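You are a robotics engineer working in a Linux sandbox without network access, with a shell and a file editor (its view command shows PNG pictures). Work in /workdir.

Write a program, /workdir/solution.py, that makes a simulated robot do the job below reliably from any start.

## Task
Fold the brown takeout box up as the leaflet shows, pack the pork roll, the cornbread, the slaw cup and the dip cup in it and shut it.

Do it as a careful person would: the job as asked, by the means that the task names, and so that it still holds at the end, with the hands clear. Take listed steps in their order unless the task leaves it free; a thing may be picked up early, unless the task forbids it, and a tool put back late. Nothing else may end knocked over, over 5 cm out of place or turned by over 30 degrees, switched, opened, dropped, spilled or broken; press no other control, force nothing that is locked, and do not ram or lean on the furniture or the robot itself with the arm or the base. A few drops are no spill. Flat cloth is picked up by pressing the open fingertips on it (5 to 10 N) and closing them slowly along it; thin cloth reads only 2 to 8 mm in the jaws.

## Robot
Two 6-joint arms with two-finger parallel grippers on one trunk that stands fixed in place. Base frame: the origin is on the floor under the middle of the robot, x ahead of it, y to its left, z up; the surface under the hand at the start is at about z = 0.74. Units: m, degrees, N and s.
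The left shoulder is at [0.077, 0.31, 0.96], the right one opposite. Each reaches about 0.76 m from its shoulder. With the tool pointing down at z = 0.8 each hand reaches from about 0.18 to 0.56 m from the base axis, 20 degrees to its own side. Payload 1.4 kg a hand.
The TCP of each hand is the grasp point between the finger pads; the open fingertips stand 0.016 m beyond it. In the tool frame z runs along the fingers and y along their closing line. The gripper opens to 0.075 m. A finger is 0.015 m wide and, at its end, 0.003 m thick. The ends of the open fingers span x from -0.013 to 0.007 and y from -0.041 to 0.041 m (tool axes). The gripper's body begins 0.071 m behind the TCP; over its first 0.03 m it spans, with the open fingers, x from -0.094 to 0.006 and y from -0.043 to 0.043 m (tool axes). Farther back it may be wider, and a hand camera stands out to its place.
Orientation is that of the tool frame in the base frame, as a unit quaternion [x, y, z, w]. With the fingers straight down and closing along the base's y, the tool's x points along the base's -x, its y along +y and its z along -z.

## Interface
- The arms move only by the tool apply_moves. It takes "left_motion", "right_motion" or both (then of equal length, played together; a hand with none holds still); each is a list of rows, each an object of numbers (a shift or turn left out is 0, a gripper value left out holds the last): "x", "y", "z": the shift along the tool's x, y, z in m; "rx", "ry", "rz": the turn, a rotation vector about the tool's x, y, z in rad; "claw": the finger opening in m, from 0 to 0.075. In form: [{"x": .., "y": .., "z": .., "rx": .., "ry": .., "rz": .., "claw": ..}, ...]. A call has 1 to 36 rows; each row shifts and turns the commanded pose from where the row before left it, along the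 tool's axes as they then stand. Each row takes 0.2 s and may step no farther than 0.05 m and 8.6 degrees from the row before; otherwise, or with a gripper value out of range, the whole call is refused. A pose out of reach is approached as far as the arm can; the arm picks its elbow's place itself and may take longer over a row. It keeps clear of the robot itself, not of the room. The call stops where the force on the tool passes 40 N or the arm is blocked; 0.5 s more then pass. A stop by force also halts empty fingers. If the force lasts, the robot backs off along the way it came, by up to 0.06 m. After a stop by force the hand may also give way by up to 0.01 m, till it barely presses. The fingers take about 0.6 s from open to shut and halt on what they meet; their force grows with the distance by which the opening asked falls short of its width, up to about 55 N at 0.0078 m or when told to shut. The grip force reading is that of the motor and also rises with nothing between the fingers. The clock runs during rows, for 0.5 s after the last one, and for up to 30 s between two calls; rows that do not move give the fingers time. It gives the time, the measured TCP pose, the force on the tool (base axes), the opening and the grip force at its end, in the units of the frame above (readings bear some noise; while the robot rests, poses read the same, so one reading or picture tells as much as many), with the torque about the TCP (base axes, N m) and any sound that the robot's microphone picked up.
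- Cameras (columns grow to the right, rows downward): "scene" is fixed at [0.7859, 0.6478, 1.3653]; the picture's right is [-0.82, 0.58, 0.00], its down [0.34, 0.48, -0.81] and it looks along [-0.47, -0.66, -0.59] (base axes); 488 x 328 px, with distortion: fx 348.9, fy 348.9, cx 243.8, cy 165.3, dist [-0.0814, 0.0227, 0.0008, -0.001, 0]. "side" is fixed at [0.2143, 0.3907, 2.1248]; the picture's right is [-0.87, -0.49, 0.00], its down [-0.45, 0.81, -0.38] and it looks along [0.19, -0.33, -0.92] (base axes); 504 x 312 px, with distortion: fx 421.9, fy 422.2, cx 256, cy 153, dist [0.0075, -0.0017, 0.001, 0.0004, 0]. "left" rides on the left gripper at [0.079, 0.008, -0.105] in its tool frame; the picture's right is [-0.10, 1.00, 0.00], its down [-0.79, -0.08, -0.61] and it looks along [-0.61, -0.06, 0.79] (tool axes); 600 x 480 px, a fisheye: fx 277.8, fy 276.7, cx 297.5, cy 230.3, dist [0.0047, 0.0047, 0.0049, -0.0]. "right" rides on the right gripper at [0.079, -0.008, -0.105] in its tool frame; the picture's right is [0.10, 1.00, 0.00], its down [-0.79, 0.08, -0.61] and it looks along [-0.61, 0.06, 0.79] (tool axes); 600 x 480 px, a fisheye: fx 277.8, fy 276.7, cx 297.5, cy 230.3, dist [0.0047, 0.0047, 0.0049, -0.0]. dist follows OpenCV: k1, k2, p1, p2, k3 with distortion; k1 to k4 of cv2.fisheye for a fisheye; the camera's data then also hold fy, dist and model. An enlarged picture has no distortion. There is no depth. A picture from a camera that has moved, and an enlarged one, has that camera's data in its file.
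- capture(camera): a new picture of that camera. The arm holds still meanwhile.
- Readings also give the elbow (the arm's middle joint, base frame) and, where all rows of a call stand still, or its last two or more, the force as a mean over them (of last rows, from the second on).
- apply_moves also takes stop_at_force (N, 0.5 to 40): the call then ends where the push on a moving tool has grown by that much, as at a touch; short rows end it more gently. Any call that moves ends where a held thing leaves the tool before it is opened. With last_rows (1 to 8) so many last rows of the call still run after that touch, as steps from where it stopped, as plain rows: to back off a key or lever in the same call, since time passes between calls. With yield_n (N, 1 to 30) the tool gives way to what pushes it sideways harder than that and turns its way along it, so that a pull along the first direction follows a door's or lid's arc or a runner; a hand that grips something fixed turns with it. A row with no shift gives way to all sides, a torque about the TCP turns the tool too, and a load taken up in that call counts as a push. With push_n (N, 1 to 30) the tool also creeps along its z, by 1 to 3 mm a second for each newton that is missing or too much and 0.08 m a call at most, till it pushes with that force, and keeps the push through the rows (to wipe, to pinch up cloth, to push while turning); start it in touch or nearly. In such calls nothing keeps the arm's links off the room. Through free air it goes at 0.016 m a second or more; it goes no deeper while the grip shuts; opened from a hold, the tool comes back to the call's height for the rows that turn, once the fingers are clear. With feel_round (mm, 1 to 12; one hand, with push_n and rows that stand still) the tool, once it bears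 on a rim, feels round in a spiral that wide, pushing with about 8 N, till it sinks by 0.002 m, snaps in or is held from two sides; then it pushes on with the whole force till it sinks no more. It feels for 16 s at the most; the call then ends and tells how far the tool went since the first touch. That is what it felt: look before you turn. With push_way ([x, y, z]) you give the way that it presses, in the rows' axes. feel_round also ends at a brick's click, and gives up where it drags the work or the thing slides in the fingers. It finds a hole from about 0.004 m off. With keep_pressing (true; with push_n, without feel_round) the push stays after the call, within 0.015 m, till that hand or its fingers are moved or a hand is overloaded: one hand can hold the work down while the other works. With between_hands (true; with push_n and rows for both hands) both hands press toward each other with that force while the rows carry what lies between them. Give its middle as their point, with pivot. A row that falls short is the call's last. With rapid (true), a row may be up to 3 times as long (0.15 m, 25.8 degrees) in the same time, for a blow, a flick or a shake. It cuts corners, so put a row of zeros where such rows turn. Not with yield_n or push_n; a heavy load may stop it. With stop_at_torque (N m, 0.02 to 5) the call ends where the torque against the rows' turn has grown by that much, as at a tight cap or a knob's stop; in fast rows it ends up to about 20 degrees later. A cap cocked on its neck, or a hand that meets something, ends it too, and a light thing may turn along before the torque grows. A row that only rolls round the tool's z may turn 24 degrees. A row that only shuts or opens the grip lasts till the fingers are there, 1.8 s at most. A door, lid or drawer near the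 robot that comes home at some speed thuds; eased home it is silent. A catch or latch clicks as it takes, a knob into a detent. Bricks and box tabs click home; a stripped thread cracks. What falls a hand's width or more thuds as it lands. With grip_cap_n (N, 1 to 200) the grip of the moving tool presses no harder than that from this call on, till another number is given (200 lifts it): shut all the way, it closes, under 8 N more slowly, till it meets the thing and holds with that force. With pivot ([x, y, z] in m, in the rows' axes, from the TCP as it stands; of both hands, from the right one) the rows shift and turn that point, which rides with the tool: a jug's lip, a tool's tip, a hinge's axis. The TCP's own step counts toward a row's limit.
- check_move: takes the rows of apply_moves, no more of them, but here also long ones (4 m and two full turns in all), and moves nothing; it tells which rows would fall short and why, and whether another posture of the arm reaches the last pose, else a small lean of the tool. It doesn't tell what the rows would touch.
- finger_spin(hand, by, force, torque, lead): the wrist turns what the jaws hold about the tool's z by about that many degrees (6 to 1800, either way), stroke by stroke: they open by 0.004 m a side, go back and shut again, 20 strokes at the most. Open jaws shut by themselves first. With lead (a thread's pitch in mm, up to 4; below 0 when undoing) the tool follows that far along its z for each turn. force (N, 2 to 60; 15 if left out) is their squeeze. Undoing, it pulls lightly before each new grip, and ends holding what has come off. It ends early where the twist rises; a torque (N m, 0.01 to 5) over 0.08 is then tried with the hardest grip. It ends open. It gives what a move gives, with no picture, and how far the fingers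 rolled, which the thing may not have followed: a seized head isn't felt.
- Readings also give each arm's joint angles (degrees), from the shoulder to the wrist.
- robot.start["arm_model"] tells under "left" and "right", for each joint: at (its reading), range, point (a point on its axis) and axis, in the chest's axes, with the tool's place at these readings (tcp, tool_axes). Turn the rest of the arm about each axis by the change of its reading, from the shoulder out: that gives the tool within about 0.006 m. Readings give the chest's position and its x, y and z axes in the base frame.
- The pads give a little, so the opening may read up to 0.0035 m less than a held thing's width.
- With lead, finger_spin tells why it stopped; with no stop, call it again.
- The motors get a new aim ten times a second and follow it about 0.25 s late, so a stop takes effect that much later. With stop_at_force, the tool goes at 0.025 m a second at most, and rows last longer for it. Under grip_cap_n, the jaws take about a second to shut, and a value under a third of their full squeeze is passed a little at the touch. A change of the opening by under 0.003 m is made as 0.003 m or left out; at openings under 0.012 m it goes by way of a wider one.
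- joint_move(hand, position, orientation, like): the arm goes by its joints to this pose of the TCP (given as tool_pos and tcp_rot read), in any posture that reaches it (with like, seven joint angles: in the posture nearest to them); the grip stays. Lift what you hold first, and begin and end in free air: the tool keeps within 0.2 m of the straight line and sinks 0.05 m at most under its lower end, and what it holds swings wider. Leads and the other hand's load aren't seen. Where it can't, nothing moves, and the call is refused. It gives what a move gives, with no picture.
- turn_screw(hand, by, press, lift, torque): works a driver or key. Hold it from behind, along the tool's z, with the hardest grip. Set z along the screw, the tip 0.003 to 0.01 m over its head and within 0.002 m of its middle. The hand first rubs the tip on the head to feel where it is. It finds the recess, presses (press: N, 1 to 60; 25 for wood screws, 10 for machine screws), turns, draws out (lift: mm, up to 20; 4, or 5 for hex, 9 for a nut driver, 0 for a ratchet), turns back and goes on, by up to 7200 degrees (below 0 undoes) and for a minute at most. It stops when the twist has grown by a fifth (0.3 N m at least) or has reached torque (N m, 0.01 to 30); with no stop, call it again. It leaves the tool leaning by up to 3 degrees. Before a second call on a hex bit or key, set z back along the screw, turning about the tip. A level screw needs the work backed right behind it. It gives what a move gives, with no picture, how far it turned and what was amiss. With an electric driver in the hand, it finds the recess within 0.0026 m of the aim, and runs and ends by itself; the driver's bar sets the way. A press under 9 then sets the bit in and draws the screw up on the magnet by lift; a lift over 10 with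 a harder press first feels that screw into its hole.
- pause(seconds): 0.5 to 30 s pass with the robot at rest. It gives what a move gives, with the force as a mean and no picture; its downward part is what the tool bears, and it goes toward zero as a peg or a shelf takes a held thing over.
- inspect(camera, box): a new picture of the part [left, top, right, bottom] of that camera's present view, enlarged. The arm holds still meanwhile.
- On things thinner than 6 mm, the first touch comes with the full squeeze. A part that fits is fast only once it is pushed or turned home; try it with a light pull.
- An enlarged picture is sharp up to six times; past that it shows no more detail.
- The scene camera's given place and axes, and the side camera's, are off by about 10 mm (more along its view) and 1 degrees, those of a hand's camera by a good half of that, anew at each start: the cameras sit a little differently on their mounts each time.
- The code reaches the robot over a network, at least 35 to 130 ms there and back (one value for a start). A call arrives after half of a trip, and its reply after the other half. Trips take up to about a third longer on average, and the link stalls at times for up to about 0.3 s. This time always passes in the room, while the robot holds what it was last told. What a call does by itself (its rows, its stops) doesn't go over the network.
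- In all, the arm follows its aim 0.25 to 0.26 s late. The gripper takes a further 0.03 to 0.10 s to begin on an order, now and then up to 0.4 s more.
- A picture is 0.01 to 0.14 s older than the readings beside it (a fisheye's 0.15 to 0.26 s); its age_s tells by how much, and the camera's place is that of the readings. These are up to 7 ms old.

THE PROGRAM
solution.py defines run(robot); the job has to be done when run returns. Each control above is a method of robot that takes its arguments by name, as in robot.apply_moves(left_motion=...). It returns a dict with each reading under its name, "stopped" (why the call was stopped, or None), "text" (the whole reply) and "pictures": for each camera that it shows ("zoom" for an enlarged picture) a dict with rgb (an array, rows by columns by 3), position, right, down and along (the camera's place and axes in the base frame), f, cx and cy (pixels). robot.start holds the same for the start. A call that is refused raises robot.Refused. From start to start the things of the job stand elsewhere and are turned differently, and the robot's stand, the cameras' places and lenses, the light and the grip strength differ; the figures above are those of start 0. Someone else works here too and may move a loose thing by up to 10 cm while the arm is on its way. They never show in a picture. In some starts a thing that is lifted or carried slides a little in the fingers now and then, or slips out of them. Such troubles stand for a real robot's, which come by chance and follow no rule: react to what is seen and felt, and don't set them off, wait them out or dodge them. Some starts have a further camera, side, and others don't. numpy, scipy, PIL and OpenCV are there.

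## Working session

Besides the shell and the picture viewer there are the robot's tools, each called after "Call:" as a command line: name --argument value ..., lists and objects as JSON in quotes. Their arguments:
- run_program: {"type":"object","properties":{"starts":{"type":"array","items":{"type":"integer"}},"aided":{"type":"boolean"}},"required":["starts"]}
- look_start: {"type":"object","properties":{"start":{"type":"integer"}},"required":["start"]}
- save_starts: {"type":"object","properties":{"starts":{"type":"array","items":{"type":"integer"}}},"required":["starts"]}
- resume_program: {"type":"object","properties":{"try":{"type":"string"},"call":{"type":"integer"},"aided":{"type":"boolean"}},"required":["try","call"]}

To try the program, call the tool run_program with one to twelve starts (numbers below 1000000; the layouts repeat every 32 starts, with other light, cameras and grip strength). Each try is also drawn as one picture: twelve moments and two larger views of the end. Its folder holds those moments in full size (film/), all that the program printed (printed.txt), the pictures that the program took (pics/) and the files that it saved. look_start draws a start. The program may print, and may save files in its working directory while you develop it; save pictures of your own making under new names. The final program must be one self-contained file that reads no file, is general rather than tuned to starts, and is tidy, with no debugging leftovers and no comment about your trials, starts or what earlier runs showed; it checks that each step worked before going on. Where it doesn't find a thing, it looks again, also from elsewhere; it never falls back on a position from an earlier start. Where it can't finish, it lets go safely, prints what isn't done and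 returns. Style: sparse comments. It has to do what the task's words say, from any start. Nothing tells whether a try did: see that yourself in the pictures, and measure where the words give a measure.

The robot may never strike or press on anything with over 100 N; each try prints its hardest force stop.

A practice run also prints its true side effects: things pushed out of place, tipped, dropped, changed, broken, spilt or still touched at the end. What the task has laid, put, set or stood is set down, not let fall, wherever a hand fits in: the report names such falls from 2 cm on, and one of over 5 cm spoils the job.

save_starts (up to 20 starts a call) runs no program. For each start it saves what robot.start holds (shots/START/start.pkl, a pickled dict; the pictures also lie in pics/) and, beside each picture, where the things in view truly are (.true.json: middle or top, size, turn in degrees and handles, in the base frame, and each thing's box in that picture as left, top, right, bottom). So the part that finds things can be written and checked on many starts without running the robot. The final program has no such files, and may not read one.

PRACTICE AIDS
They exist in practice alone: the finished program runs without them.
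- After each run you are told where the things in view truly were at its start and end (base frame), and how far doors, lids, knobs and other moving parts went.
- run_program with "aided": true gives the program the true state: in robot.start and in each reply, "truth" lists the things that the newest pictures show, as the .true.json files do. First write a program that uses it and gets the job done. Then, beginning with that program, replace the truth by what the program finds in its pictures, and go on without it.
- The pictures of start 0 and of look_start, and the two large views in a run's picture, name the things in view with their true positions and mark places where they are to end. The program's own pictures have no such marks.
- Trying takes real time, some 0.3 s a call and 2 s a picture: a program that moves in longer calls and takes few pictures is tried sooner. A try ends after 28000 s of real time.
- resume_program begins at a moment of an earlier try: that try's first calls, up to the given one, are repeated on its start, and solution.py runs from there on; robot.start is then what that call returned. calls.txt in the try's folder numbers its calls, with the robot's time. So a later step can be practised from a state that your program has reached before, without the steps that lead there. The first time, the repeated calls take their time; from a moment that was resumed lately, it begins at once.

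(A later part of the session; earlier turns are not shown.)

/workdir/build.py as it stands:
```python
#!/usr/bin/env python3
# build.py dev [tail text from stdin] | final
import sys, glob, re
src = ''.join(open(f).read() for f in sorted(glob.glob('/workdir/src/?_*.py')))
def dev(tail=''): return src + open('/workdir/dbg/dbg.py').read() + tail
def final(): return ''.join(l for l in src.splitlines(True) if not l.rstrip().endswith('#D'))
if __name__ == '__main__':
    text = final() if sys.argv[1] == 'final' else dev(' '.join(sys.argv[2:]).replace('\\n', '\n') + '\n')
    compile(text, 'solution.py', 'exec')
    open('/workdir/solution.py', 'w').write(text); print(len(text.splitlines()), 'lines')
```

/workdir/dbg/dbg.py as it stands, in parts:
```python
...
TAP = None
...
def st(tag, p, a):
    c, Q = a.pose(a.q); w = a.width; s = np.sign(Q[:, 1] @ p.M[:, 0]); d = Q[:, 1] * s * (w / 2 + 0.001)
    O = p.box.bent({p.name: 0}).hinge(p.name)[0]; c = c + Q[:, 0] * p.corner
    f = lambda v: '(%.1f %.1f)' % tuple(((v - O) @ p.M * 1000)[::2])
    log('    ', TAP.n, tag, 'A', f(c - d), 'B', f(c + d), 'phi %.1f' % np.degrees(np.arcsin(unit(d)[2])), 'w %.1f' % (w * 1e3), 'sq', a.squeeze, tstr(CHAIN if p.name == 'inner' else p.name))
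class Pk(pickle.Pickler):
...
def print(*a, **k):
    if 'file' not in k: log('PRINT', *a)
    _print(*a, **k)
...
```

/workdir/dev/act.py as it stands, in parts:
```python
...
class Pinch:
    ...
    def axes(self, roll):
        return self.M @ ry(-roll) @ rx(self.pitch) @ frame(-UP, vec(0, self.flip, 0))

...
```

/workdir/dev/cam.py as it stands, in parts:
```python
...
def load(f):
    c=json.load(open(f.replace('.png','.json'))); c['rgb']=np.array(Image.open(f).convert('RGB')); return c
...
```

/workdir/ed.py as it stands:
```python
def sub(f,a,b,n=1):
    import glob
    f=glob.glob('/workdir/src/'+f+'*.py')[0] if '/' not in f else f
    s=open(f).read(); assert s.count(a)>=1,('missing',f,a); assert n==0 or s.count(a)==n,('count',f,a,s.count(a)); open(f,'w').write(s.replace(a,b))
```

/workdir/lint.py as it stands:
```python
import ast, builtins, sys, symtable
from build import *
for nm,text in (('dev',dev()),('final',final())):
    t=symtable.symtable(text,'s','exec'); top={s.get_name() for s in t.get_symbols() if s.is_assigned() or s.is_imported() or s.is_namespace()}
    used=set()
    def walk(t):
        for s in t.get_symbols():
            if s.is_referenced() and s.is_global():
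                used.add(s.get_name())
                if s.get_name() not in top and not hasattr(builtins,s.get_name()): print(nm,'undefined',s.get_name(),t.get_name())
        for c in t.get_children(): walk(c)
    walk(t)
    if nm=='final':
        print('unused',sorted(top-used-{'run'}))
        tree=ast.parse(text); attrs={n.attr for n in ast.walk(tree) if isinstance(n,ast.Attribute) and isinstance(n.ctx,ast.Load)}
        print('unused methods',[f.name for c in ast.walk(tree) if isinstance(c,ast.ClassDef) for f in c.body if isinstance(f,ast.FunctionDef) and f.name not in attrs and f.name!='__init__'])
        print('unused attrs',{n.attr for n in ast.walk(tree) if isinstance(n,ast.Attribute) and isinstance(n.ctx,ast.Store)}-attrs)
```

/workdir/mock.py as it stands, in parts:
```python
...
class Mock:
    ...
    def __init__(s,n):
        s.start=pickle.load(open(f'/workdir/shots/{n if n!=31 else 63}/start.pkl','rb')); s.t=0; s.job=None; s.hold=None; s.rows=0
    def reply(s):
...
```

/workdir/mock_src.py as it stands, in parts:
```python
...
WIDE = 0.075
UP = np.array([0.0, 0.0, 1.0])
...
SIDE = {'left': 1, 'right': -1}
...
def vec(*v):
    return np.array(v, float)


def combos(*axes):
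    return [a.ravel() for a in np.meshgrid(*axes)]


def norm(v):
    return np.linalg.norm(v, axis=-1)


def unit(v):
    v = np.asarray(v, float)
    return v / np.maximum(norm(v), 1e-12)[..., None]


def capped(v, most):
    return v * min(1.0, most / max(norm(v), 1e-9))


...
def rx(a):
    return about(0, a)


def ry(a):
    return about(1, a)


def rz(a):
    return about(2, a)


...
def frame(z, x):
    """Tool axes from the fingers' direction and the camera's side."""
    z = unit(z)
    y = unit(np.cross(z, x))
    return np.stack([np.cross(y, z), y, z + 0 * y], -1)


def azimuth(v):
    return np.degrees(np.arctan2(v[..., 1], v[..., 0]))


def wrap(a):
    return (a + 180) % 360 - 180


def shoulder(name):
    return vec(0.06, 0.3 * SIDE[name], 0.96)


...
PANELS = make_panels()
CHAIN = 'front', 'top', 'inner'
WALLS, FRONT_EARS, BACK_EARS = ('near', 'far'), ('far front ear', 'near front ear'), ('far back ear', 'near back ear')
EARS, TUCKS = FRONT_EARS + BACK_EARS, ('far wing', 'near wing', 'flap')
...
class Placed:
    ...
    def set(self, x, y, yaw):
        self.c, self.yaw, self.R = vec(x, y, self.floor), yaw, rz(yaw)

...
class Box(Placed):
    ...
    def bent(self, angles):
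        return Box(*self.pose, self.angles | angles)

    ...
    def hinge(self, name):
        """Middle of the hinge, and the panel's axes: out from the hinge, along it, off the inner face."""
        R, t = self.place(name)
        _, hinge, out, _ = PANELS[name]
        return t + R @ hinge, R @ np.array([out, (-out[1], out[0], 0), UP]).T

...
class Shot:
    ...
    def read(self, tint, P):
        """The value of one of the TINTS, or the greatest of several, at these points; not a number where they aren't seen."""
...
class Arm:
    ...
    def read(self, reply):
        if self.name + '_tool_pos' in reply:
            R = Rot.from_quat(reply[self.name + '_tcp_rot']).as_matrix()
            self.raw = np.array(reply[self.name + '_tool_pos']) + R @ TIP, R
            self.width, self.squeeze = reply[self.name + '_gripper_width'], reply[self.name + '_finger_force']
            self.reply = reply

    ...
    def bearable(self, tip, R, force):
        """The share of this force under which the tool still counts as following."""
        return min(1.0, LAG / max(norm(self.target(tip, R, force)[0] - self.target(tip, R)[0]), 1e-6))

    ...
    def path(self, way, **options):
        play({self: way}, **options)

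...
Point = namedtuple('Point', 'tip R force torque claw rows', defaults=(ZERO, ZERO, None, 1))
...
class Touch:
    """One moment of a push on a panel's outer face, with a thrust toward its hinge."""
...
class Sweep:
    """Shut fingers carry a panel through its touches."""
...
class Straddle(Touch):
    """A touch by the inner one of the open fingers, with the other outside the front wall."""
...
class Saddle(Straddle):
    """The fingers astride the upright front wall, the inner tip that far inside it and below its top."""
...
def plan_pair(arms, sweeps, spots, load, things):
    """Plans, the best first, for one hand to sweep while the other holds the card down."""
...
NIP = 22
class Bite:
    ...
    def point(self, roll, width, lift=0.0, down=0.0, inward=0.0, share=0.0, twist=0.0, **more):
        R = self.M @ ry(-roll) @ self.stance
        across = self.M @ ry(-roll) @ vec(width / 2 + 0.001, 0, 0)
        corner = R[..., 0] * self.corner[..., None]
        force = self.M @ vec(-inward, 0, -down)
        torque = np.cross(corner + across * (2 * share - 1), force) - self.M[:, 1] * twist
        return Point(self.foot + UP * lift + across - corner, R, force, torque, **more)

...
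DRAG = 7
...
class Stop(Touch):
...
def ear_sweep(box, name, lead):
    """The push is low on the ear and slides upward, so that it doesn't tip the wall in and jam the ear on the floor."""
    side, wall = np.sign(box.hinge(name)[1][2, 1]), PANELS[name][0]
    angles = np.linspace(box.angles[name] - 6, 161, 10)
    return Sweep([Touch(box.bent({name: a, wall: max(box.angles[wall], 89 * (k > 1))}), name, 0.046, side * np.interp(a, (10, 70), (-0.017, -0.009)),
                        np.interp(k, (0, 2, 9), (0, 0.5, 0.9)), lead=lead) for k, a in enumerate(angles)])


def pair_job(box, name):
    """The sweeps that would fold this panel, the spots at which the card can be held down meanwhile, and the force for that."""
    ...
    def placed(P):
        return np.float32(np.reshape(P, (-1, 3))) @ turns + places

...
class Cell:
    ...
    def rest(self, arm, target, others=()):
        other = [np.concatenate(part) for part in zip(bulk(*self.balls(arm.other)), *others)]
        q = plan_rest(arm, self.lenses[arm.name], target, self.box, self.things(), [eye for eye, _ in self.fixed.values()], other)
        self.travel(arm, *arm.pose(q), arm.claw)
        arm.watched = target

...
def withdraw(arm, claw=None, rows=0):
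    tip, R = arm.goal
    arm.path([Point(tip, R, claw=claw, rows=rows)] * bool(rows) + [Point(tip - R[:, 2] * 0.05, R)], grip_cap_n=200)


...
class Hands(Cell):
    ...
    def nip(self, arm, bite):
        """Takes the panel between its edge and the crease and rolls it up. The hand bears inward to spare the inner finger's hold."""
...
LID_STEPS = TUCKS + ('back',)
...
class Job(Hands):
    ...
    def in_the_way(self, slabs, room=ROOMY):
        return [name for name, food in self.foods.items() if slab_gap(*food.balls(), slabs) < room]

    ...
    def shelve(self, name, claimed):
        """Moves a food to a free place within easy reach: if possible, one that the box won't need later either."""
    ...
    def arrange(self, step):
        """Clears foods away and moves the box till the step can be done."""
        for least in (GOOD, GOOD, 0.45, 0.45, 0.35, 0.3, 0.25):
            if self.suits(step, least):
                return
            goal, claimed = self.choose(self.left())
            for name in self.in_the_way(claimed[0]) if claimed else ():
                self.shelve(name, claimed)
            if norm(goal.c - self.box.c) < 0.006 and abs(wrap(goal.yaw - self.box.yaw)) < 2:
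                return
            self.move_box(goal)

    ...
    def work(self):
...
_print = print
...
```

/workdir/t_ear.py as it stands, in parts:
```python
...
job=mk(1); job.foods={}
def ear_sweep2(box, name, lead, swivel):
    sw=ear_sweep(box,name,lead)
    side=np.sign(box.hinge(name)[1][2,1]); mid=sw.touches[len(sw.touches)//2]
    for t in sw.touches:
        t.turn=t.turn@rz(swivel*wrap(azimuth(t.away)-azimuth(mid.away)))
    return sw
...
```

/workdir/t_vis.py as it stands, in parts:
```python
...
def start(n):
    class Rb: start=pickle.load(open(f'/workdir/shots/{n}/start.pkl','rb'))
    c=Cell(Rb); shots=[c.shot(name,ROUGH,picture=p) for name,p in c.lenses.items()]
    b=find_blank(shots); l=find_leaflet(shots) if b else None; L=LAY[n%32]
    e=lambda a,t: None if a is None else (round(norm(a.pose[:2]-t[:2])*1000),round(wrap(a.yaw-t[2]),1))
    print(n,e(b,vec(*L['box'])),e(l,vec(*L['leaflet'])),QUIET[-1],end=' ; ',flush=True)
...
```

```bash
cd /workdir && cat > t_emap.py <<'E'
exec(open('/workdir/t_ear.py').read().split("base={")[0])
name=sys.argv[1]
base={'near':86,'far':87}|dict.fromkeys(EARS,-28)
for e in EARS[:EARS.index(name)]: base[e]=88
xs=(0.36,0.40,0.44,0.48,0.52) if 'far' in name else (0.26,0.31,0.36,0.41,0.46)
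ys=(-0.3,-0.2,-0.1,0,0.1,0.2)
for yaw in (120,145,176):
    _print(name,'yaw',yaw,'ys',ys)
    for x in xs:
        out=[]
        for y in ys:
            O=Box(0,0,yaw).hinge(PANELS[name][0])[0]+rz(yaw)@vec(0,0.088*(1 if 'back' in name else -1),0)
            box=Box(x-O[0],y-O[1],yaw,base); _,spots,load=pair_job(box,name)
            if box.c[0]<0.24: out.append('   .  '); continue
            pl=plan_pair(job.arms,[ear_sweep2(box,name,lead,sv) for lead,sv in ((12,0),(18,.3))],spots,load,[])
            out.append('%5.2f%s'%(pl[0].merit,pl[0].option.arm.name[0].upper() if pl[0].option.sweep.touches[0].lead>15 else pl[0].option.arm.name[0]) if pl else '   -  ')
        _print(x,*out,flush=True)
E
(timeout 280 python3 t_emap.py "far front ear" > /tmp/e1.txt &) ; timeout 280 python3 t_emap.py "far back ear" > /tmp/e2.txt; sleep 15; cat /tmp/e1.txt /tmp/e2.txt; grep -h -B2 -A3 "^ drag" runs/088*/log.txt | grep -E "haul .* 1 |left \[" | cut -c1-100 | head -40
```

```text
far front ear yaw 120 ys (-0.3, -0.2, -0.1, 0, 0.1, 0.2)
0.36    .      .      .      .      .      .  
0.4  0.80R  0.84R  0.86R  0.77R  0.50l  0.38l
0.44  0.80R  0.84R  0.77R  0.55r  0.47L  0.76L
0.48  0.77R  0.77R  0.59R  0.29r  0.33L  0.73L
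0.52  0.42R  0.46R  0.35r    -    0.15l  0.32L
far front ear yaw 145 ys (-0.3, -0.2, -0.1, 0, 0.1, 0.2)
0.36    .      .      .      .      .      .  
0.4  0.80R  0.84R  0.86R  0.65R  0.78l  0.82l
0.44  0.81R  0.83R  0.77R  0.40R  0.53l  0.80L
0.48  0.75R  0.73R  0.44R  0.24r  0.30l  0.56L
0.52  0.36R  0.36R  0.21r    -    0.07l  0.29l
far front ear yaw 176 ys (-0.3, -0.2, -0.1, 0, 0.1, 0.2)
0.36  0.26r  0.27r  0.57l  0.73R  0.85L  0.82L
0.4  0.65R  0.49R  0.69R  0.61L  0.84L  0.84L
0.44  0.76R  0.81R  0.76R  0.43l  0.45l  0.62l
0.48  0.56r  0.48R  0.33R  0.32l  0.39l  0.38l
0.52  0.28r  0.29R  0.18r -0.00l  0.25L  0.37l
far back ear yaw 120 ys (-0.3, -0.2, -0.1, 0, 0.1, 0.2)
0.36  0.57R  0.83R  0.84R  0.84R  0.84R  0.44R
0.4  0.78R  0.80R  0.83R  0.84R  0.84R  0.54r
0.44  0.75R  0.79R  0.82R  0.83R  0.84R  0.30l
0.48  0.76r  0.78r  0.81R  0.83R  0.64r  0.37l
0.52  0.75r  0.74R  0.77R  0.81R  0.60r  0.41l
far back ear yaw 145 ys (-0.3, -0.2, -0.1, 0, 0.1, 0.2)
0.36  0.75r  0.79r  0.84R  0.83R  0.83R  0.65r
0.4  0.80R  0.82R  0.83R  0.83R  0.84R  0.63r
0.44  0.80R  0.81R  0.84R  0.82R  0.81R  0.46r
0.48  0.76R  0.80R  0.83R  0.82R  0.75r  0.41l
0.52  0.41r  0.63r  0.80R  0.59r  0.39r  0.36l
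far back ear yaw 176 ys (-0.3, -0.2, -0.1, 0, 0.1, 0.2)
0.36  0.82r  0.77R  0.83R  0.84R  0.56r  0.53L
0.4  0.82r  0.83R  0.84R  0.81R  0.83L  0.66L
0.44  0.82r  0.59R  0.66r  0.51r  0.60L  0.81L
0.48  0.43r  0.39r  0.43r  0.43r  0.35L  0.45L
0.52  0.30r  0.38r  0.30r  0.13r  0.15l  0.30L
 haul -inf None 1 [271.1 -166.7 126.2] [390. -90. 126.2]
 left [-0.9 -0.3 1.2] <351 -106 127> 
 haul -inf None 1 [360. -105.9 126.6] [390. -90. 126.6]
 left [-1.1 0.3 1.1] <371 -95 126> 
 haul -inf None 1 [304.3 -214.9 149.4] [370. -110. 149.4]
 left [-3.1 -0.8 1. ] <357 -141 150> 
 haul -inf None 1 [349.5 -137.3 150.4] [370. -110. 150.4]
 left [-2.3 -1.6 1.5] <371 -123 151> 
 haul -inf None 1 [363.3 -118.5 150.9] [370. -110. 150.9]
 left [-2.3 -2. 1.4] <375 -116 151> 
 haul -inf None 1 [277.6 -109.4 140.2] [390. -70. 140.2]
 left [-1.2 0.3 0.4] <366 -80 139> 
 haul -inf None 1 [361.7 -83.1 138.1] [410. -70. 138.1]
 left [-1.4 1.5 1.8] <404 -67 138> 
 haul -inf None 1 [373. -189.3 162.9] [410. -270. 162.9]
 left [-0.8 -0.1 1.4] <408 -257 160> 
 haul -inf None 1 [399.8 -169.8 170.5] [450. -110. 170.5]
 left [-4.9 -0.9 1.6] <435 -130 171> 
 haul -inf None 1 [304.9 -148.3 137.8] [410. -150. 137.8]
 left [-2.4 1.4 2.6] <391 -148 138> 
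 haul -inf None 1 [359.9 -126.6 140.7] [410. -150. 140.7]
 left [-3.1 2.1 2. ] <411 -144 140> near=5
 haul -inf None 1 [406.6 -204. 142.4] [390. -150. 142.4]
 left [0.7 -3.2 1. ] <401 -171 143> 
 haul -inf None 1 [343.5 -172.3 143.7] [390. -210. 143.7]
 left [-1.5 1.1 1.2] <363 -204 142> 
 haul -inf None 1 [450.3 84.3 183.2] [430. 10. 183.2]
 left [-1.4 -0.2 1.7] <431 26 183> 
 haul -inf None 1 [389.3 30.5 187.9] [410. 10. 187.9]
 left [-0.2 0.6 2. ] <404 18 187> near=16
```

```bash
cd /workdir && cp -r src src_095 && cat ed.py && PYTHONPATH=. python3 - <<'E'
from ed import sub
sub('e','''def ear_sweep(box, name, lead):''','''def ear_sweep(box, name, lead, swivel):''')
sub('e','''    return Sweep([Touch(box.bent({name: a, wall: max(box.angles[wall], 89 * (k > 1))}), name, 0.046, side * np.interp(a, (10, 70), (-0.017, -0.009)),
                        np.interp(k, (0, 2, 9), (0, 0.5, 0.9)), lead=lead) for k, a in enumerate(angles)])
''','''    touches = [Touch(box.bent({name: a, wall: max(box.angles[wall], 89 * (k > 1))}), name, 0.046, side * np.interp(a, (10, 70), (-0.017, -0.009)),
                     np.interp(k, (0, 2, 9), (0, 0.5, 0.9)), lead=lead) for k, a in enumerate(angles)]
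    for touch in touches:
        touch.turn = touch.turn @ rz(swivel * wrap(azimuth(touch.away) - azimuth(touches[5].away)))
    return Sweep(touches)
''')
sub('e','''[ear_sweep(box, name, lead) for lead in (12, 1)]''','''[ear_sweep(box, name, lead, swivel) for lead, swivel in ((18, 0.3), (12, 0))]''')
sub('e','''    def __init__(self, box, along, stages, more=()):
        touches = [Straddle(box.bent(dict(zip(CHAIN, state))), 'inner', radius, along, *rest) for state, radius, *rest in stages]
        super().__init__(touches + list(more), CHAIN + FRONT_EARS)

    def postures(self, hand, middle):
        yaw, roll, pitch = combos((-8, 0, 8, 172, 180, 188), (-8, 0, 8), np.arange(-40, 41, 8.0))
        return self.touches[0].box.R @ rx(roll) @ ry(pitch) @ rz(yaw) @ frame(-UP, vec(1, 0, 0))
''','''    def __init__(self, box, along, stages, saddles=()):
        touches = [Straddle(box.bent(dict(zip(CHAIN, state))), 'inner', radius, along, *rest) for state, radius, *rest in stages]
        super().__init__(touches + list(saddles), CHAIN + FRONT_EARS)
        self.skews = (0,) if saddles else (-8, 0, 8)

    def postures(self, hand, middle):
        yaw, flip, roll, pitch = combos(self.skews, (0, 180), self.skews, np.arange(-40, 41, 8.0))
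        return self.touches[0].box.R @ rx(roll) @ ry(pitch) @ rz(yaw + flip) @ frame(-UP, vec(1, 0, 0))
''')
sub('e','''# For each step: the oval of places that suit its hinge, the angle that a nip must give first, the angle that is enough, and where it comes to rest.
Step = namedtuple('Step', 'middle radii nip enough rest')
STEPS = {
    'near': Step((0.34, -0.05), (0.1, 0.22), 15, 82, 85),
    'far': Step((0.45, -0.08), (0.15, 0.22), 15, 82, 85),
    'far front ear': Step((0.43, 0.03), (0.1, 0.25), 0, 78, 88),
    'near front ear': Step((0.36, 0.05), (0.14, 0.22), 0, 78, 88),
    'far back ear': Step((0.43, -0.14), (0.14, 0.22), 0, 78, 88),
    'near back ear': Step((0.36, -0.1), (0.085, 0.27), 0, 78, 88),
    'inner': Step((0.42, 0.07), (0.11, 0.22), 13, 40, 53),
    'top': Step((0.42, 0.05), (0.11, 0.22), 0, 0, 81),
    'pack': Step((0.4, 0.02), (0.1, 0.15), 0, 0, 0),
    'far wing': Step((0.4, -0.14), (0.13, 0.17), 13, 90, 95),
    'near wing': Step((0.32, -0.08), (0.08, 0.17), 13, 90, 95),
    'flap': Step((0.36, -0.18), (0.11, 0.19), 13, 58, 66),
    'back': Step((0.35, -0.1), (0.11, 0.22), 0, 14, 18),
    'shut': Step((0.41, 0.07), (0.1, 0.17), 0, 0, 0),
}''','''# For each step: the oval of places that suit its hinge and how far these may lie from a shoulder, the angle that a nip must give first,
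# the angle that is enough, and where it comes to rest.
Step = namedtuple('Step', 'middle radii reach nip enough rest')
STEPS = {
    'near': Step((0.34, -0.05), (0.1, 0.22), 0.44, 15, 84, 87),
    'far': Step((0.45, -0.08), (0.15, 0.22), 0.44, 15, 84, 87),
    'far front ear': Step((0.42, -0.05), (0.085, 0.36), 0.425, 0, 78, 88),
    'near front ear': Step((0.36, 0.02), (0.14, 0.26), 1, 0, 78, 88),
    'far back ear': Step((0.42, -0.1), (0.12, 0.24), 1, 0, 78, 88),
    'near back ear': Step((0.36, -0.1), (0.085, 0.27), 1, 0, 78, 88),
    'inner': Step((0.42, 0.07), (0.11, 0.22), 0.44, 13, 40, 53),
    'top': Step((0.42, 0.05), (0.11, 0.22), 1, 0, 0, 81),
    'pack': Step((0.4, 0.02), (0.1, 0.15), 1, 0, 0, 0),
    'far wing': Step((0.4, -0.14), (0.13, 0.17), 0.44, 13, 90, 95),
    'near wing': Step((0.32, -0.08), (0.08, 0.17), 0.44, 13, 90, 95),
    'flap': Step((0.36, -0.18), (0.11, 0.19), 0.44, 13, 58, 66),
    'back': Step((0.35, -0.1), (0.11, 0.22), 1, 0, 14, 18),
    'shut': Step((0.41, 0.07), (0.1, 0.17), 1, 0, 0, 0),
}''')
sub('e','''    if rule.nip:
        far = np.maximum(far, np.min([norm((placed(O)[:, 0] - shoulder(name))[:, :2]) for name in SIDE], 0) * 4 - 0.85)
''','''    far = np.maximum(far, 0.9 + 4 * (np.min([norm((placed(O)[:, 0] - shoulder(name))[:, :2]) for name in SIDE], 0) - rule.reach))
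''')
sub('e','''{ear: -13 for ear''','''{ear: -25 for ear''')
sub('g','''            force = axes[:, 2] * norm(touch.force) * min(1, 0.35 * (step + 1))
''','''            force = axes[:, 2] * norm(touch.force) * np.clip(0.044 / (0.044 - short), 1, 1.35) * min(1, 0.35 * (step + 1))
''')
sub('g','''            if sunk > 15.5:''','''            if sunk > 19:''')
sub('g','''for a in (self.box.angles[wall], 90, 98)]''','''for a in (self.box.angles[wall], 90, 94)]''')
sub('g','''self.box.angles[wall] < 88.5]''','''self.box.angles[wall] < 87]''')
sub('g','''        arm.bias, arm.goal = np.zeros(6), (arm.pos, arm.goal[1])
        withdraw(arm, 0.025, 3)
''','''        arm.path([Point(*arm.goal, claw=0.027, rows=3)], grip_cap_n=200)
        arm.bias, arm.goal = np.zeros(6), (arm.pos, arm.goal[1])
        withdraw(arm)
''')
sub('g','''Saddle(self.box, last.along, 0.0085, 0.03, 0.01, 0)''','''Saddle(self.box, last.along, 0.0085, 0.032, 0.01, 0)''')
sub('g','''            if not 0.005 < arm.width < 0.016:
                break
            for force, cap in pushes:
''','''            if not 0.005 < arm.width < 0.03:
                break
            for force, cap in pushes if arm.width < 0.016 else ():
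''')
sub('g','''            arm.path([Point(arm.pos, R, claw=0.015, rows=3), Point(tip, R, rows=2)], grip_cap_n=200)
''','''            tip[2] -= 0.005 * (arm.width >= 0.016)
            arm.path([Point(arm.pos, R, claw=arm.width + 0.006, rows=3), Point(tip, R, rows=2)], grip_cap_n=200)
''')
sub('g','''        down = NIP * arm.bearable(*bite.point(bite.top / 3, arm.width, 0, NIP, 0.3 * NIP)[:3])
''','''        down = min(load, NIP * arm.bearable(*bite.point(bite.top / 3, arm.width, 0, NIP, 0.3 * NIP)[:3]))
''')
sub('g','''    def nip(self, arm, bite):''','''    def nip(self, arm, bite, load):''')
sub('g','''claw=reach - 0.0055 + 0.0035 * (k % 2), rows=2)]''','''claw=reach - 0.0055 + 0.0035 * (k % 2), rows=2 + (k == 0))]''')
sub('g','''            self.nip(arm, bite)
''','''            self.nip(arm, bite, max(15, NIP - 3 * arm.overloads))
''')
sub('g','''            if self.box.angles[name] >= STEPS[name].nip * min(1, 1.3 - 0.07 * attempt):
                return
''','''            if self.box.angles[name] >= STEPS[name].nip * min(1, 1.3 - 0.07 * attempt):
                arms[0].overloads = 0
                return
''')
sub('d','''        self.claw, self.adrift, self.moving, self.watched, self.clicks = WIDE, False, False, None, 0
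''','''        self.claw, self.adrift, self.moving, self.watched, self.clicks, self.overloads = WIDE, False, False, None, 0, 0
''')
sub('d','''            arm.adrift |= bool(reply['stopped']) or arm.name in short
''','''            arm.adrift |= bool(reply['stopped']) or arm.name in short
            arm.overloads += 'passed its limit' in (reply['stopped'] or '')
''')
sub('h','''            if norm(goal.c - self.box.c) < 0.006 and abs(wrap(goal.yaw - self.box.yaw)) < 2:''','''            if norm(goal.c - self.box.c) < 0.012 and abs(wrap(goal.yaw - self.box.yaw)) < 3:''')
sub('h','''                stop.set(*stop.c[:2], self.box.yaw)
                merit''','''                stop.set(*(stop.c + capped((stop.c - self.box.c) * 0.35, 0.045))[:2], self.box.yaw)
                merit''')
sub('g','''        start, end, pull = arm.pos, end + capped((end - tip) * 0.15, 0.012), unit(end - tip) * DRAG * 0.4
''','''        start, pull = arm.pos, unit(end - tip) * DRAG * 0.4
''')
sub('g','''(arm.pos - start) * 0.87)''','''(arm.pos - start) * 0.72)''')
sub('g','''        """Slides the flat card with the open fingers pressed on it."""''','''        """Slides the flat card with the open fingers pressed on it. It slips under them, and so stops short of the goal."""''')
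E
sed -i "s/'sq', a.squeeze, tstr(CHAIN/'sq', a.squeeze, 'F %.0f' % norm(vec(*a.reply.get(a.name + '_wrist_force', ZERO))), tstr(CHAIN/" dbg/dbg.py
(timeout 400 python3 mock.py 7 > /tmp/m1.txt 2>&1 &); timeout 400 python3 mock.py 10 > /tmp/m2.txt 2>&1; sleep 20; tail -n 4 /tmp/m1.txt /tmp/m2.txt | cut -c1-400
```

```text
def sub(f,a,b,n=1):
    import glob
    f=glob.glob('/workdir/src/'+f+'*.py')[0] if '/' not in f else f
    s=open(f).read(); assert s.count(a)>=1,('missing',f,a); assert n==0 or s.count(a)==n,('count',f,a,s.count(a)); open(f,'w').write(s.replace(a,b))
==> /tmp/m1.txt <==
7 ok t 901 calls 567 cpu 95 S:slaw S:dip  D89 near far H55 ffe nfe H82 fbe H72 nbe H102 inner top H189 S:pork pack fw H161 nw flap H146 back H100 shut

==> /tmp/m2.txt <==
10 ok t 917 calls 599 cpu 118 S:slaw S:dip  D147 near H43 far H45 ffe nfe S:pork S:corn H172 fbe nbe S:pork H184 inner top H200 S:corn pack fw H126 nw flap H141 back H72 shut
```

```bash
cd /workdir && PYTHONPATH=. python3 - <<'E'
from ed import sub
sub('h','''            for name in self.in_the_way(claimed[0]) if claimed else ():
                self.shelve(name, claimed)
''','''            self.shunned[step].append(goal.pose)
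            for name in self.in_the_way(claimed[0]) if claimed else ():
                self.shelve(name, claimed)
            self.shunned[step].pop()
''')
E
cat >> dbg/dbg.py <<'E'
def layout_of(start):
    lay = pickle.load(open('/workdir/layouts.pkl', 'rb'))
    c = next(t for t in start['truth'] if t['name'] == 'brown takeout box')
    return min(lay if isinstance(lay, dict) else range(len(lay)), key=lambda n: norm(vec(*lay[n]['box'][:2]) - c['centre'][:2]) + abs(wrap(lay[n]['box'][2] - c['yaw'])) / 300)
E
cat > x_mix.txt <<'E'
TRIES = 3
TROUBLES = 6
HALT = lambda job, step: TAP.t > 1080
def EXTRA(job):
    global STAGES
    if layout_of(TAP.start) in (5, 9, 12, 21):
        STAGES = ('near',), ('pack',), LID_STEPS
    job.work()
E
python3 - <<'E'
import pickle
l=pickle.load(open('/workdir/layouts.pkl','rb')); print(type(l),len(l)); 
for n in (l if isinstance(l,dict) else range(len(l))): print(n,[round(float(v),3) for v in l[n]['box']],end='; ')
E
./build.py dev "$(cat x_mix.txt)"; python3 lint.py
```

```text
<class 'dict'> 32
0 [0.41, -0.202, 112.075]; 1 [0.268, -0.172, 126.617]; 2 [0.401, -0.177, 170.113]; 3 [0.313, -0.149, 137.634]; 4 [0.413, -0.094, 133.296]; 5 [0.409, -0.199, 142.711]; 6 [0.345, -0.098, 158.917]; 7 [0.333, -0.182, 143.776]; 8 [0.376, -0.107, 140.126]; 9 [0.453, 0.086, 182.762]; 10 [0.312, -0.222, 149.677]; 11 [0.362, -0.073, 149.245]; 12 [0.282, -0.103, 140.68]; 13 [0.376, -0.185, 162.546]; 14 [0.326, -0.118, 149.753]; 15 [0.313, -0.215, 128.402]; 16 [0.457, 0.037, 130.985]; 17 [0.417, -0.21, 175.727]; 18 [0.416, -0.213, 181.559]; 19 [0.449, -0.294, -157.502]; 20 [0.389, -0.097, 130.98]; 21 [0.427, -0.227, 158.76]; 22 [0.288, -0.124, 122.305]; 23 [0.344, -0.235, 168.678]; 24 [0.305, -0.121, 119.959]; 25 [0.35, -0.15, 135.417]; 26 [0.453, -0.264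, -175.849]; 27 [0.36, -0.136, 123.118]; 28 [0.271, -0.159, 136.562]; 29 [0.278, -0.225, 142.531]; 30 [0.473, -0.167, 154.553]; 31 [0.326, -0.087, 154.669]; 2829 lines
unused ['name', 'rim_of', 'sides_of']
unused methods []
unused attrs {'squeeze'}
```

Call:
run_program --starts '[17,19,1,3,7,10,13,2,5,9,12,21]' --aided true

```text
start 17: the program ran to its end; ended at 1120 s after 826 calls; force stops 1, the hardest at 40 N; side effects: none; picture: runs/096_start17/film.png
truly, at the start (base frame, m): brown takeout box middle [0.412, -0.213, 0.741], turned 175.0 degrees; pork roll middle [0.495, 0.037, 0.759], turned -2.0 degrees; brown takeout box inside top [0.412, -0.215, 0.743], turned 175.0 degrees; cornbread middle [0.349, 0.072, 0.757], turned 54.0 degrees; slaw cup middle [0.577, 0.185, 0.76], turned -172.0 degrees; dip cup middle [0.459, 0.211, 0.756], turned 15.0 degrees; brown takeout box right side middle [0.285, -0.203, 0.741], turned to 0.0 degrees (shut 90.0, open 0.0); brown takeout box right front ear middle [0.294, -0.086, 0.741], turned to -0.0 degrees (shut 90.0, open 0.0); brown takeout box front wall middle [0.422, -0.095, 0.741], turned to -0.0 degrees (shut 90.0, open 0.0); brown takeout box wall top middle [0.424, -0.066, 0.741], turned to -0.0 degrees (shut 90.0, open 0.0); brown takeout box right back ear middle [0.275, -0.32, 0.741], turned to 0.0 degrees (shut 90.0, open 0.0); brown takeout box inner wall middle [0.426, -0.036, 0.741], turned to -0.0 degrees (shut 90.0, open 0.0); brown takeout box back wall middle [0.403, -0.331, 0.741], turned to -0.0 degrees (shut 90.0, open 0.0); brown takeout box left side middle [0.54, -0.223, 0.741], turned to 0.0 degrees (shut 90.0, open 0.0); brown takeout box left front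 ear middle [0.549, -0.106, 0.741], turned to -0.0 degrees (shut 90.0, open 0.0); brown takeout box right lid wing middle [0.276, -0.438, 0.741], turned to 0.0 degrees (shut 90.0, open 0.0)
truly, at the end (base frame, m): brown takeout box middle [0.417, -0.206, 0.741], turned -170.0 degrees; pork roll middle [0.33, 0.27, 0.759], turned 0.0 degrees; brown takeout box inside top [0.417, -0.208, 0.743], turned -170.0 degrees; cornbread middle [0.347, 0.147, 0.757], turned 58.0 degrees; slaw cup middle [0.577, 0.185, 0.76], turned -172.0 degrees; dip cup middle [0.459, 0.211, 0.756], turned 15.0 degrees; brown takeout box right back ear middle [0.36, -0.305, 0.768], turned to 89.4 degrees (shut 90.0, open 0.0); brown takeout box back wall middle [0.436, -0.323, 0.742], turned to 0.0 degrees (shut 90.0, open 0.0); brown takeout box left back ear middle [0.503, -0.28, 0.769], turned to 90.9 degrees (shut 90.0, open 0.0); brown takeout box right side middle [0.316, -0.223, 0.768], turned to 89.9 degrees (shut 90.0, open 0.0); brown takeout box inner wall middle [0.4, -0.108, 0.8], turned to 68.5 degrees (shut 90.0, open 0.0); brown takeout box wall top middle [0.396, -0.084, 0.787], turned to 38.1 degrees (shut 90.0, open 0.0); brown takeout box lid middle [0.455, -0.434, 0.742], turned to -0.0 degrees (shut 90.0, open 0.0); brown takeout box right front ear middle [0.331, -0.131, 0.768], turned to 89.6 degrees (shut 90.0, open 0.0); brown takeout box right lid wing middle [0.34, -0.457, 0.742], turned to 0.0 degrees (shut 90.0, open 0.0); brown takeout box front wall middle [0.399, -0.1, 0.763], turned to 52.4 degrees (shut 90.0, open 0.0)
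truly, parts that move: brown takeout box right side turns from 90 (shut) to 0 (open) degrees: 0 at the start, 0 to 152.5 on the way, 89.9 at the end; brown takeout box right front ear turns from 90 (shut) to 0 (open) degrees: -0 at the start, -49.4 to 159.7 on the way, 89.6 at the end; brown takeout box front wall turns from 90 (shut) to 0 (open) degrees: -0 at the start, -0.2 to 91.2 on the way, 52.4 at the end; brown takeout box wall top turns from 90 (shut) to 0 (open) degrees: -0 at the start, -0.7 to 74.1 on the way, 38.1 at the end; brown takeout box right back ear turns from 90 (shut) to 0 (open) degrees: 0 at the start, -49.4 to 160.8 on the way, 89.4 at the end; brown takeout box inner wall turns from 90 (shut) to 0 (open) degrees: -0 at the start, -0.1 to 115.3 on the way, 68.5 at the end; brown takeout box back wall turns from 90 (shut) to 0 (open) degrees: -0 at the start, -0.3 to 2.5 on the way, 0 at the end; brown takeout box left side turns from 90 (shut) to 0 (open) degrees: 0 at the start, 0 to 155.6 on the way, 88.2 at the end
Trouble at the step "far": the far panel stays flat
Trouble at the step "inner": the right arm was held up (stopped in row 4 (right hand): the force on the tool passed its limit at 40 N (the readings are from after the stop); the commanded pose is now the measured one)

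start 19: the program ran to its end; ended at 1140 s after 829 calls; force stops 2, the hardest at 40 N; side effects: none; picture: runs/096_start19/film.png
truly, at the start (base frame, m): brown takeout box middle [0.455, -0.292, 0.741], turned -157.0 degrees; pork roll middle [0.374, 0.008, 0.759], turned 7.0 degrees; brown takeout box inside top [0.456, -0.294, 0.743], turned -157.0 degrees; cornbread middle [0.566, 0.09, 0.757], turned -13.0 degrees; slaw cup middle [0.511, 0.172, 0.76], turned -91.0 degrees; dip cup middle [0.4, 0.174, 0.756], turned -7.0 degrees; brown takeout box inner wall middle [0.386, -0.129, 0.741], turned to -0.0 degrees (shut 90.0, open 0.0); brown takeout box right front ear middle [0.291, -0.234, 0.741], turned to -0.0 degrees (shut 90.0, open 0.0); brown takeout box wall top middle [0.397, -0.156, 0.741], turned to -0.0 degrees (shut 90.0, open 0.0); brown takeout box front wall middle [0.409, -0.183, 0.741], turned to -0.0 degrees (shut 90.0, open 0.0); brown takeout box right side middle [0.337, -0.342, 0.741], turned to 0.0 degrees (shut 90.0, open 0.0); brown takeout box left front ear middle [0.527, -0.134, 0.741], turned to -0.0 degrees (shut 90.0, open 0.0); brown takeout box left side middle [0.573, -0.242, 0.741], turned to 0.0 degrees (shut 90.0, open 0.0); brown takeout box right back ear middle [0.383, -0.45, 0.741], turned to 0.0 degrees (shut 90.0, open 0.0); brown takeout box back wall middle [0.501, -0.401, 0.741], turned to -0.0 degrees (shut 90.0, open 0.0); brown takeout box left back ear middle [0.619, -0.351, 0.741], turned to 0.0 degrees (shut 90.0, open 0.0)
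truly, at the end (base frame, m): brown takeout box middle [0.408, -0.05, 0.741], turned -173.0 degrees; pork roll middle [0.308, 0.229, 0.759], turned 52.0 degrees; brown takeout box inside top [0.409, -0.051, 0.743], turned -173.0 degrees; cornbread middle [0.563, 0.26, 0.757], turned -13.0 degrees; slaw cup middle [0.511, 0.172, 0.76], turned -91.0 degrees; dip cup middle [0.426, 0.228, 0.756], turned 10.0 degrees; brown takeout box inner wall middle [0.394, 0.066, 0.796], turned to 74.8 degrees (shut 90.0, open 0.0); brown takeout box wall top middle [0.392, 0.085, 0.777], turned to 29.4 degrees (shut 90.0, open 0.0); brown takeout box left front ear middle [0.471, 0.05, 0.77], turned to 84.8 degrees (shut 90.0, open 0.0); brown takeout box front wall middle [0.395, 0.063, 0.758], turned to 37.2 degrees (shut 90.0, open 0.0); brown takeout box right front ear middle [0.324, 0.032, 0.77], turned to 84.8 degrees (shut 90.0, open 0.0); brown takeout box right lid wing middle [0.319, -0.296, 0.757], turned to 1.0 degrees (shut 90.0, open 0.0); brown takeout box left side middle [0.511, -0.037, 0.768], turned to 85.8 degrees (shut 90.0, open 0.0); brown takeout box lid middle [0.436, -0.278, 0.756], turned to 1.9 degrees (shut 90.0, open 0.0); brown takeout box lid flap middle [0.449, -0.385, 0.769], turned to 0.9 degrees (shut 90.0, open 0.0); brown takeout box right side middle [0.306, -0.062, 0.768], turned to 86.2 degrees (shut 90.0, open 0.0)
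truly, parts that move: brown takeout box inner wall turns from 90 (shut) to 0 (open) degrees: -0 at the start, -0.6 to 129.3 on the way, 74.8 at the end; brown takeout box right front ear turns from 90 (shut) to 0 (open) degrees: -0 at the start, -54.4 to 156.5 on the way, 84.8 at the end; brown takeout box wall top turns from 90 (shut) to 0 (open) degrees: -0 at the start, -1.7 to 59.9 on the way, 29.4 at the end; brown takeout box front wall turns from 90 (shut) to 0 (open) degrees: -0 at the start, -1.1 to 91.6 on the way, 37.2 at the end; brown takeout box right side turns from 90 (shut) to 0 (open) degrees: 0 at the start, 0 to 154.5 on the way, 86.2 at the end; brown takeout box left front ear turns from 90 (shut) to 0 (open) degrees: -0 at the start, -44.1 to 154.7 on the way, 84.8 at the end; brown takeout box left side turns from 90 (shut) to 0 (open) degrees: 0 at the start, 0 to 151.5 on the way, 85.8 at the end; brown takeout box right back ear turns from 90 (shut) to 0 (open) degrees: 0 at the start, -54.3 to 157.1 on the way, 85.7 at the end
Trouble at the step "near": the right arm was held up (stopped in row 2 (right hand): the force on the tool passed its limit at 40 N (the readings are from after the stop); the commanded pose is now the measured one)
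Trouble at the step "inner": the left arm was held up (stopped in row 1 (left hand): the force on the tool passed its limit at 40 N (the readings are from after the stop); the commanded pose is now the measured one)

start 1: the program ran to its end; ended at 1100 s after 805 calls; force stops 2, the hardest at 40 N; side effects: none; picture: runs/096_start1/film.png
truly, at the start (base frame, m): brown takeout box middle [0.262, -0.167, 0.741], turned 126.0 degrees; pork roll middle [0.524, 0.201, 0.759], turned -135.0 degrees; brown takeout box inside top [0.26, -0.168, 0.743], turned 126.0 degrees; cornbread middle [0.621, 0.167, 0.757], turned 176.0 degrees; slaw cup middle [0.65, 0.019, 0.76], turned 56.0 degrees; dip cup middle [0.468, 0.079, 0.756], turned 50.0 degrees; brown takeout box right side middle [0.186, -0.064, 0.741], turned to 0.0 degrees (shut 90.0, open 0.0); brown takeout box right front ear middle [0.281, 0.005, 0.741], turned to -0.0 degrees (shut 90.0, open 0.0); brown takeout box front wall middle [0.357, -0.097, 0.741], turned to -0.0 degrees (shut 90.0, open 0.0); brown takeout box wall top middle [0.381, -0.08, 0.741], turned to -0.0 degrees (shut 90.0, open 0.0); brown takeout box inner wall middle [0.405, -0.062, 0.741], turned to -0.0 degrees (shut 90.0, open 0.0); brown takeout box back wall middle [0.166, -0.237, 0.741], turned to -0.0 degrees (shut 90.0, open 0.0); brown takeout box left side middle [0.337, -0.271, 0.741], turned to 0.0 degrees (shut 90.0, open 0.0); brown takeout box left front ear middle [0.432, -0.201, 0.741], turned to -0.0 degrees (shut 90.0, open 0.0); brown takeout box left back ear middle [0.243, -0.34, 0.741], turned to 0.0 degrees (shut 90.0, open 0.0); brown takeout box lid middle [0.075, -0.304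, 0.741], turned to 0.0 degrees (shut 90.0, open 0.0)
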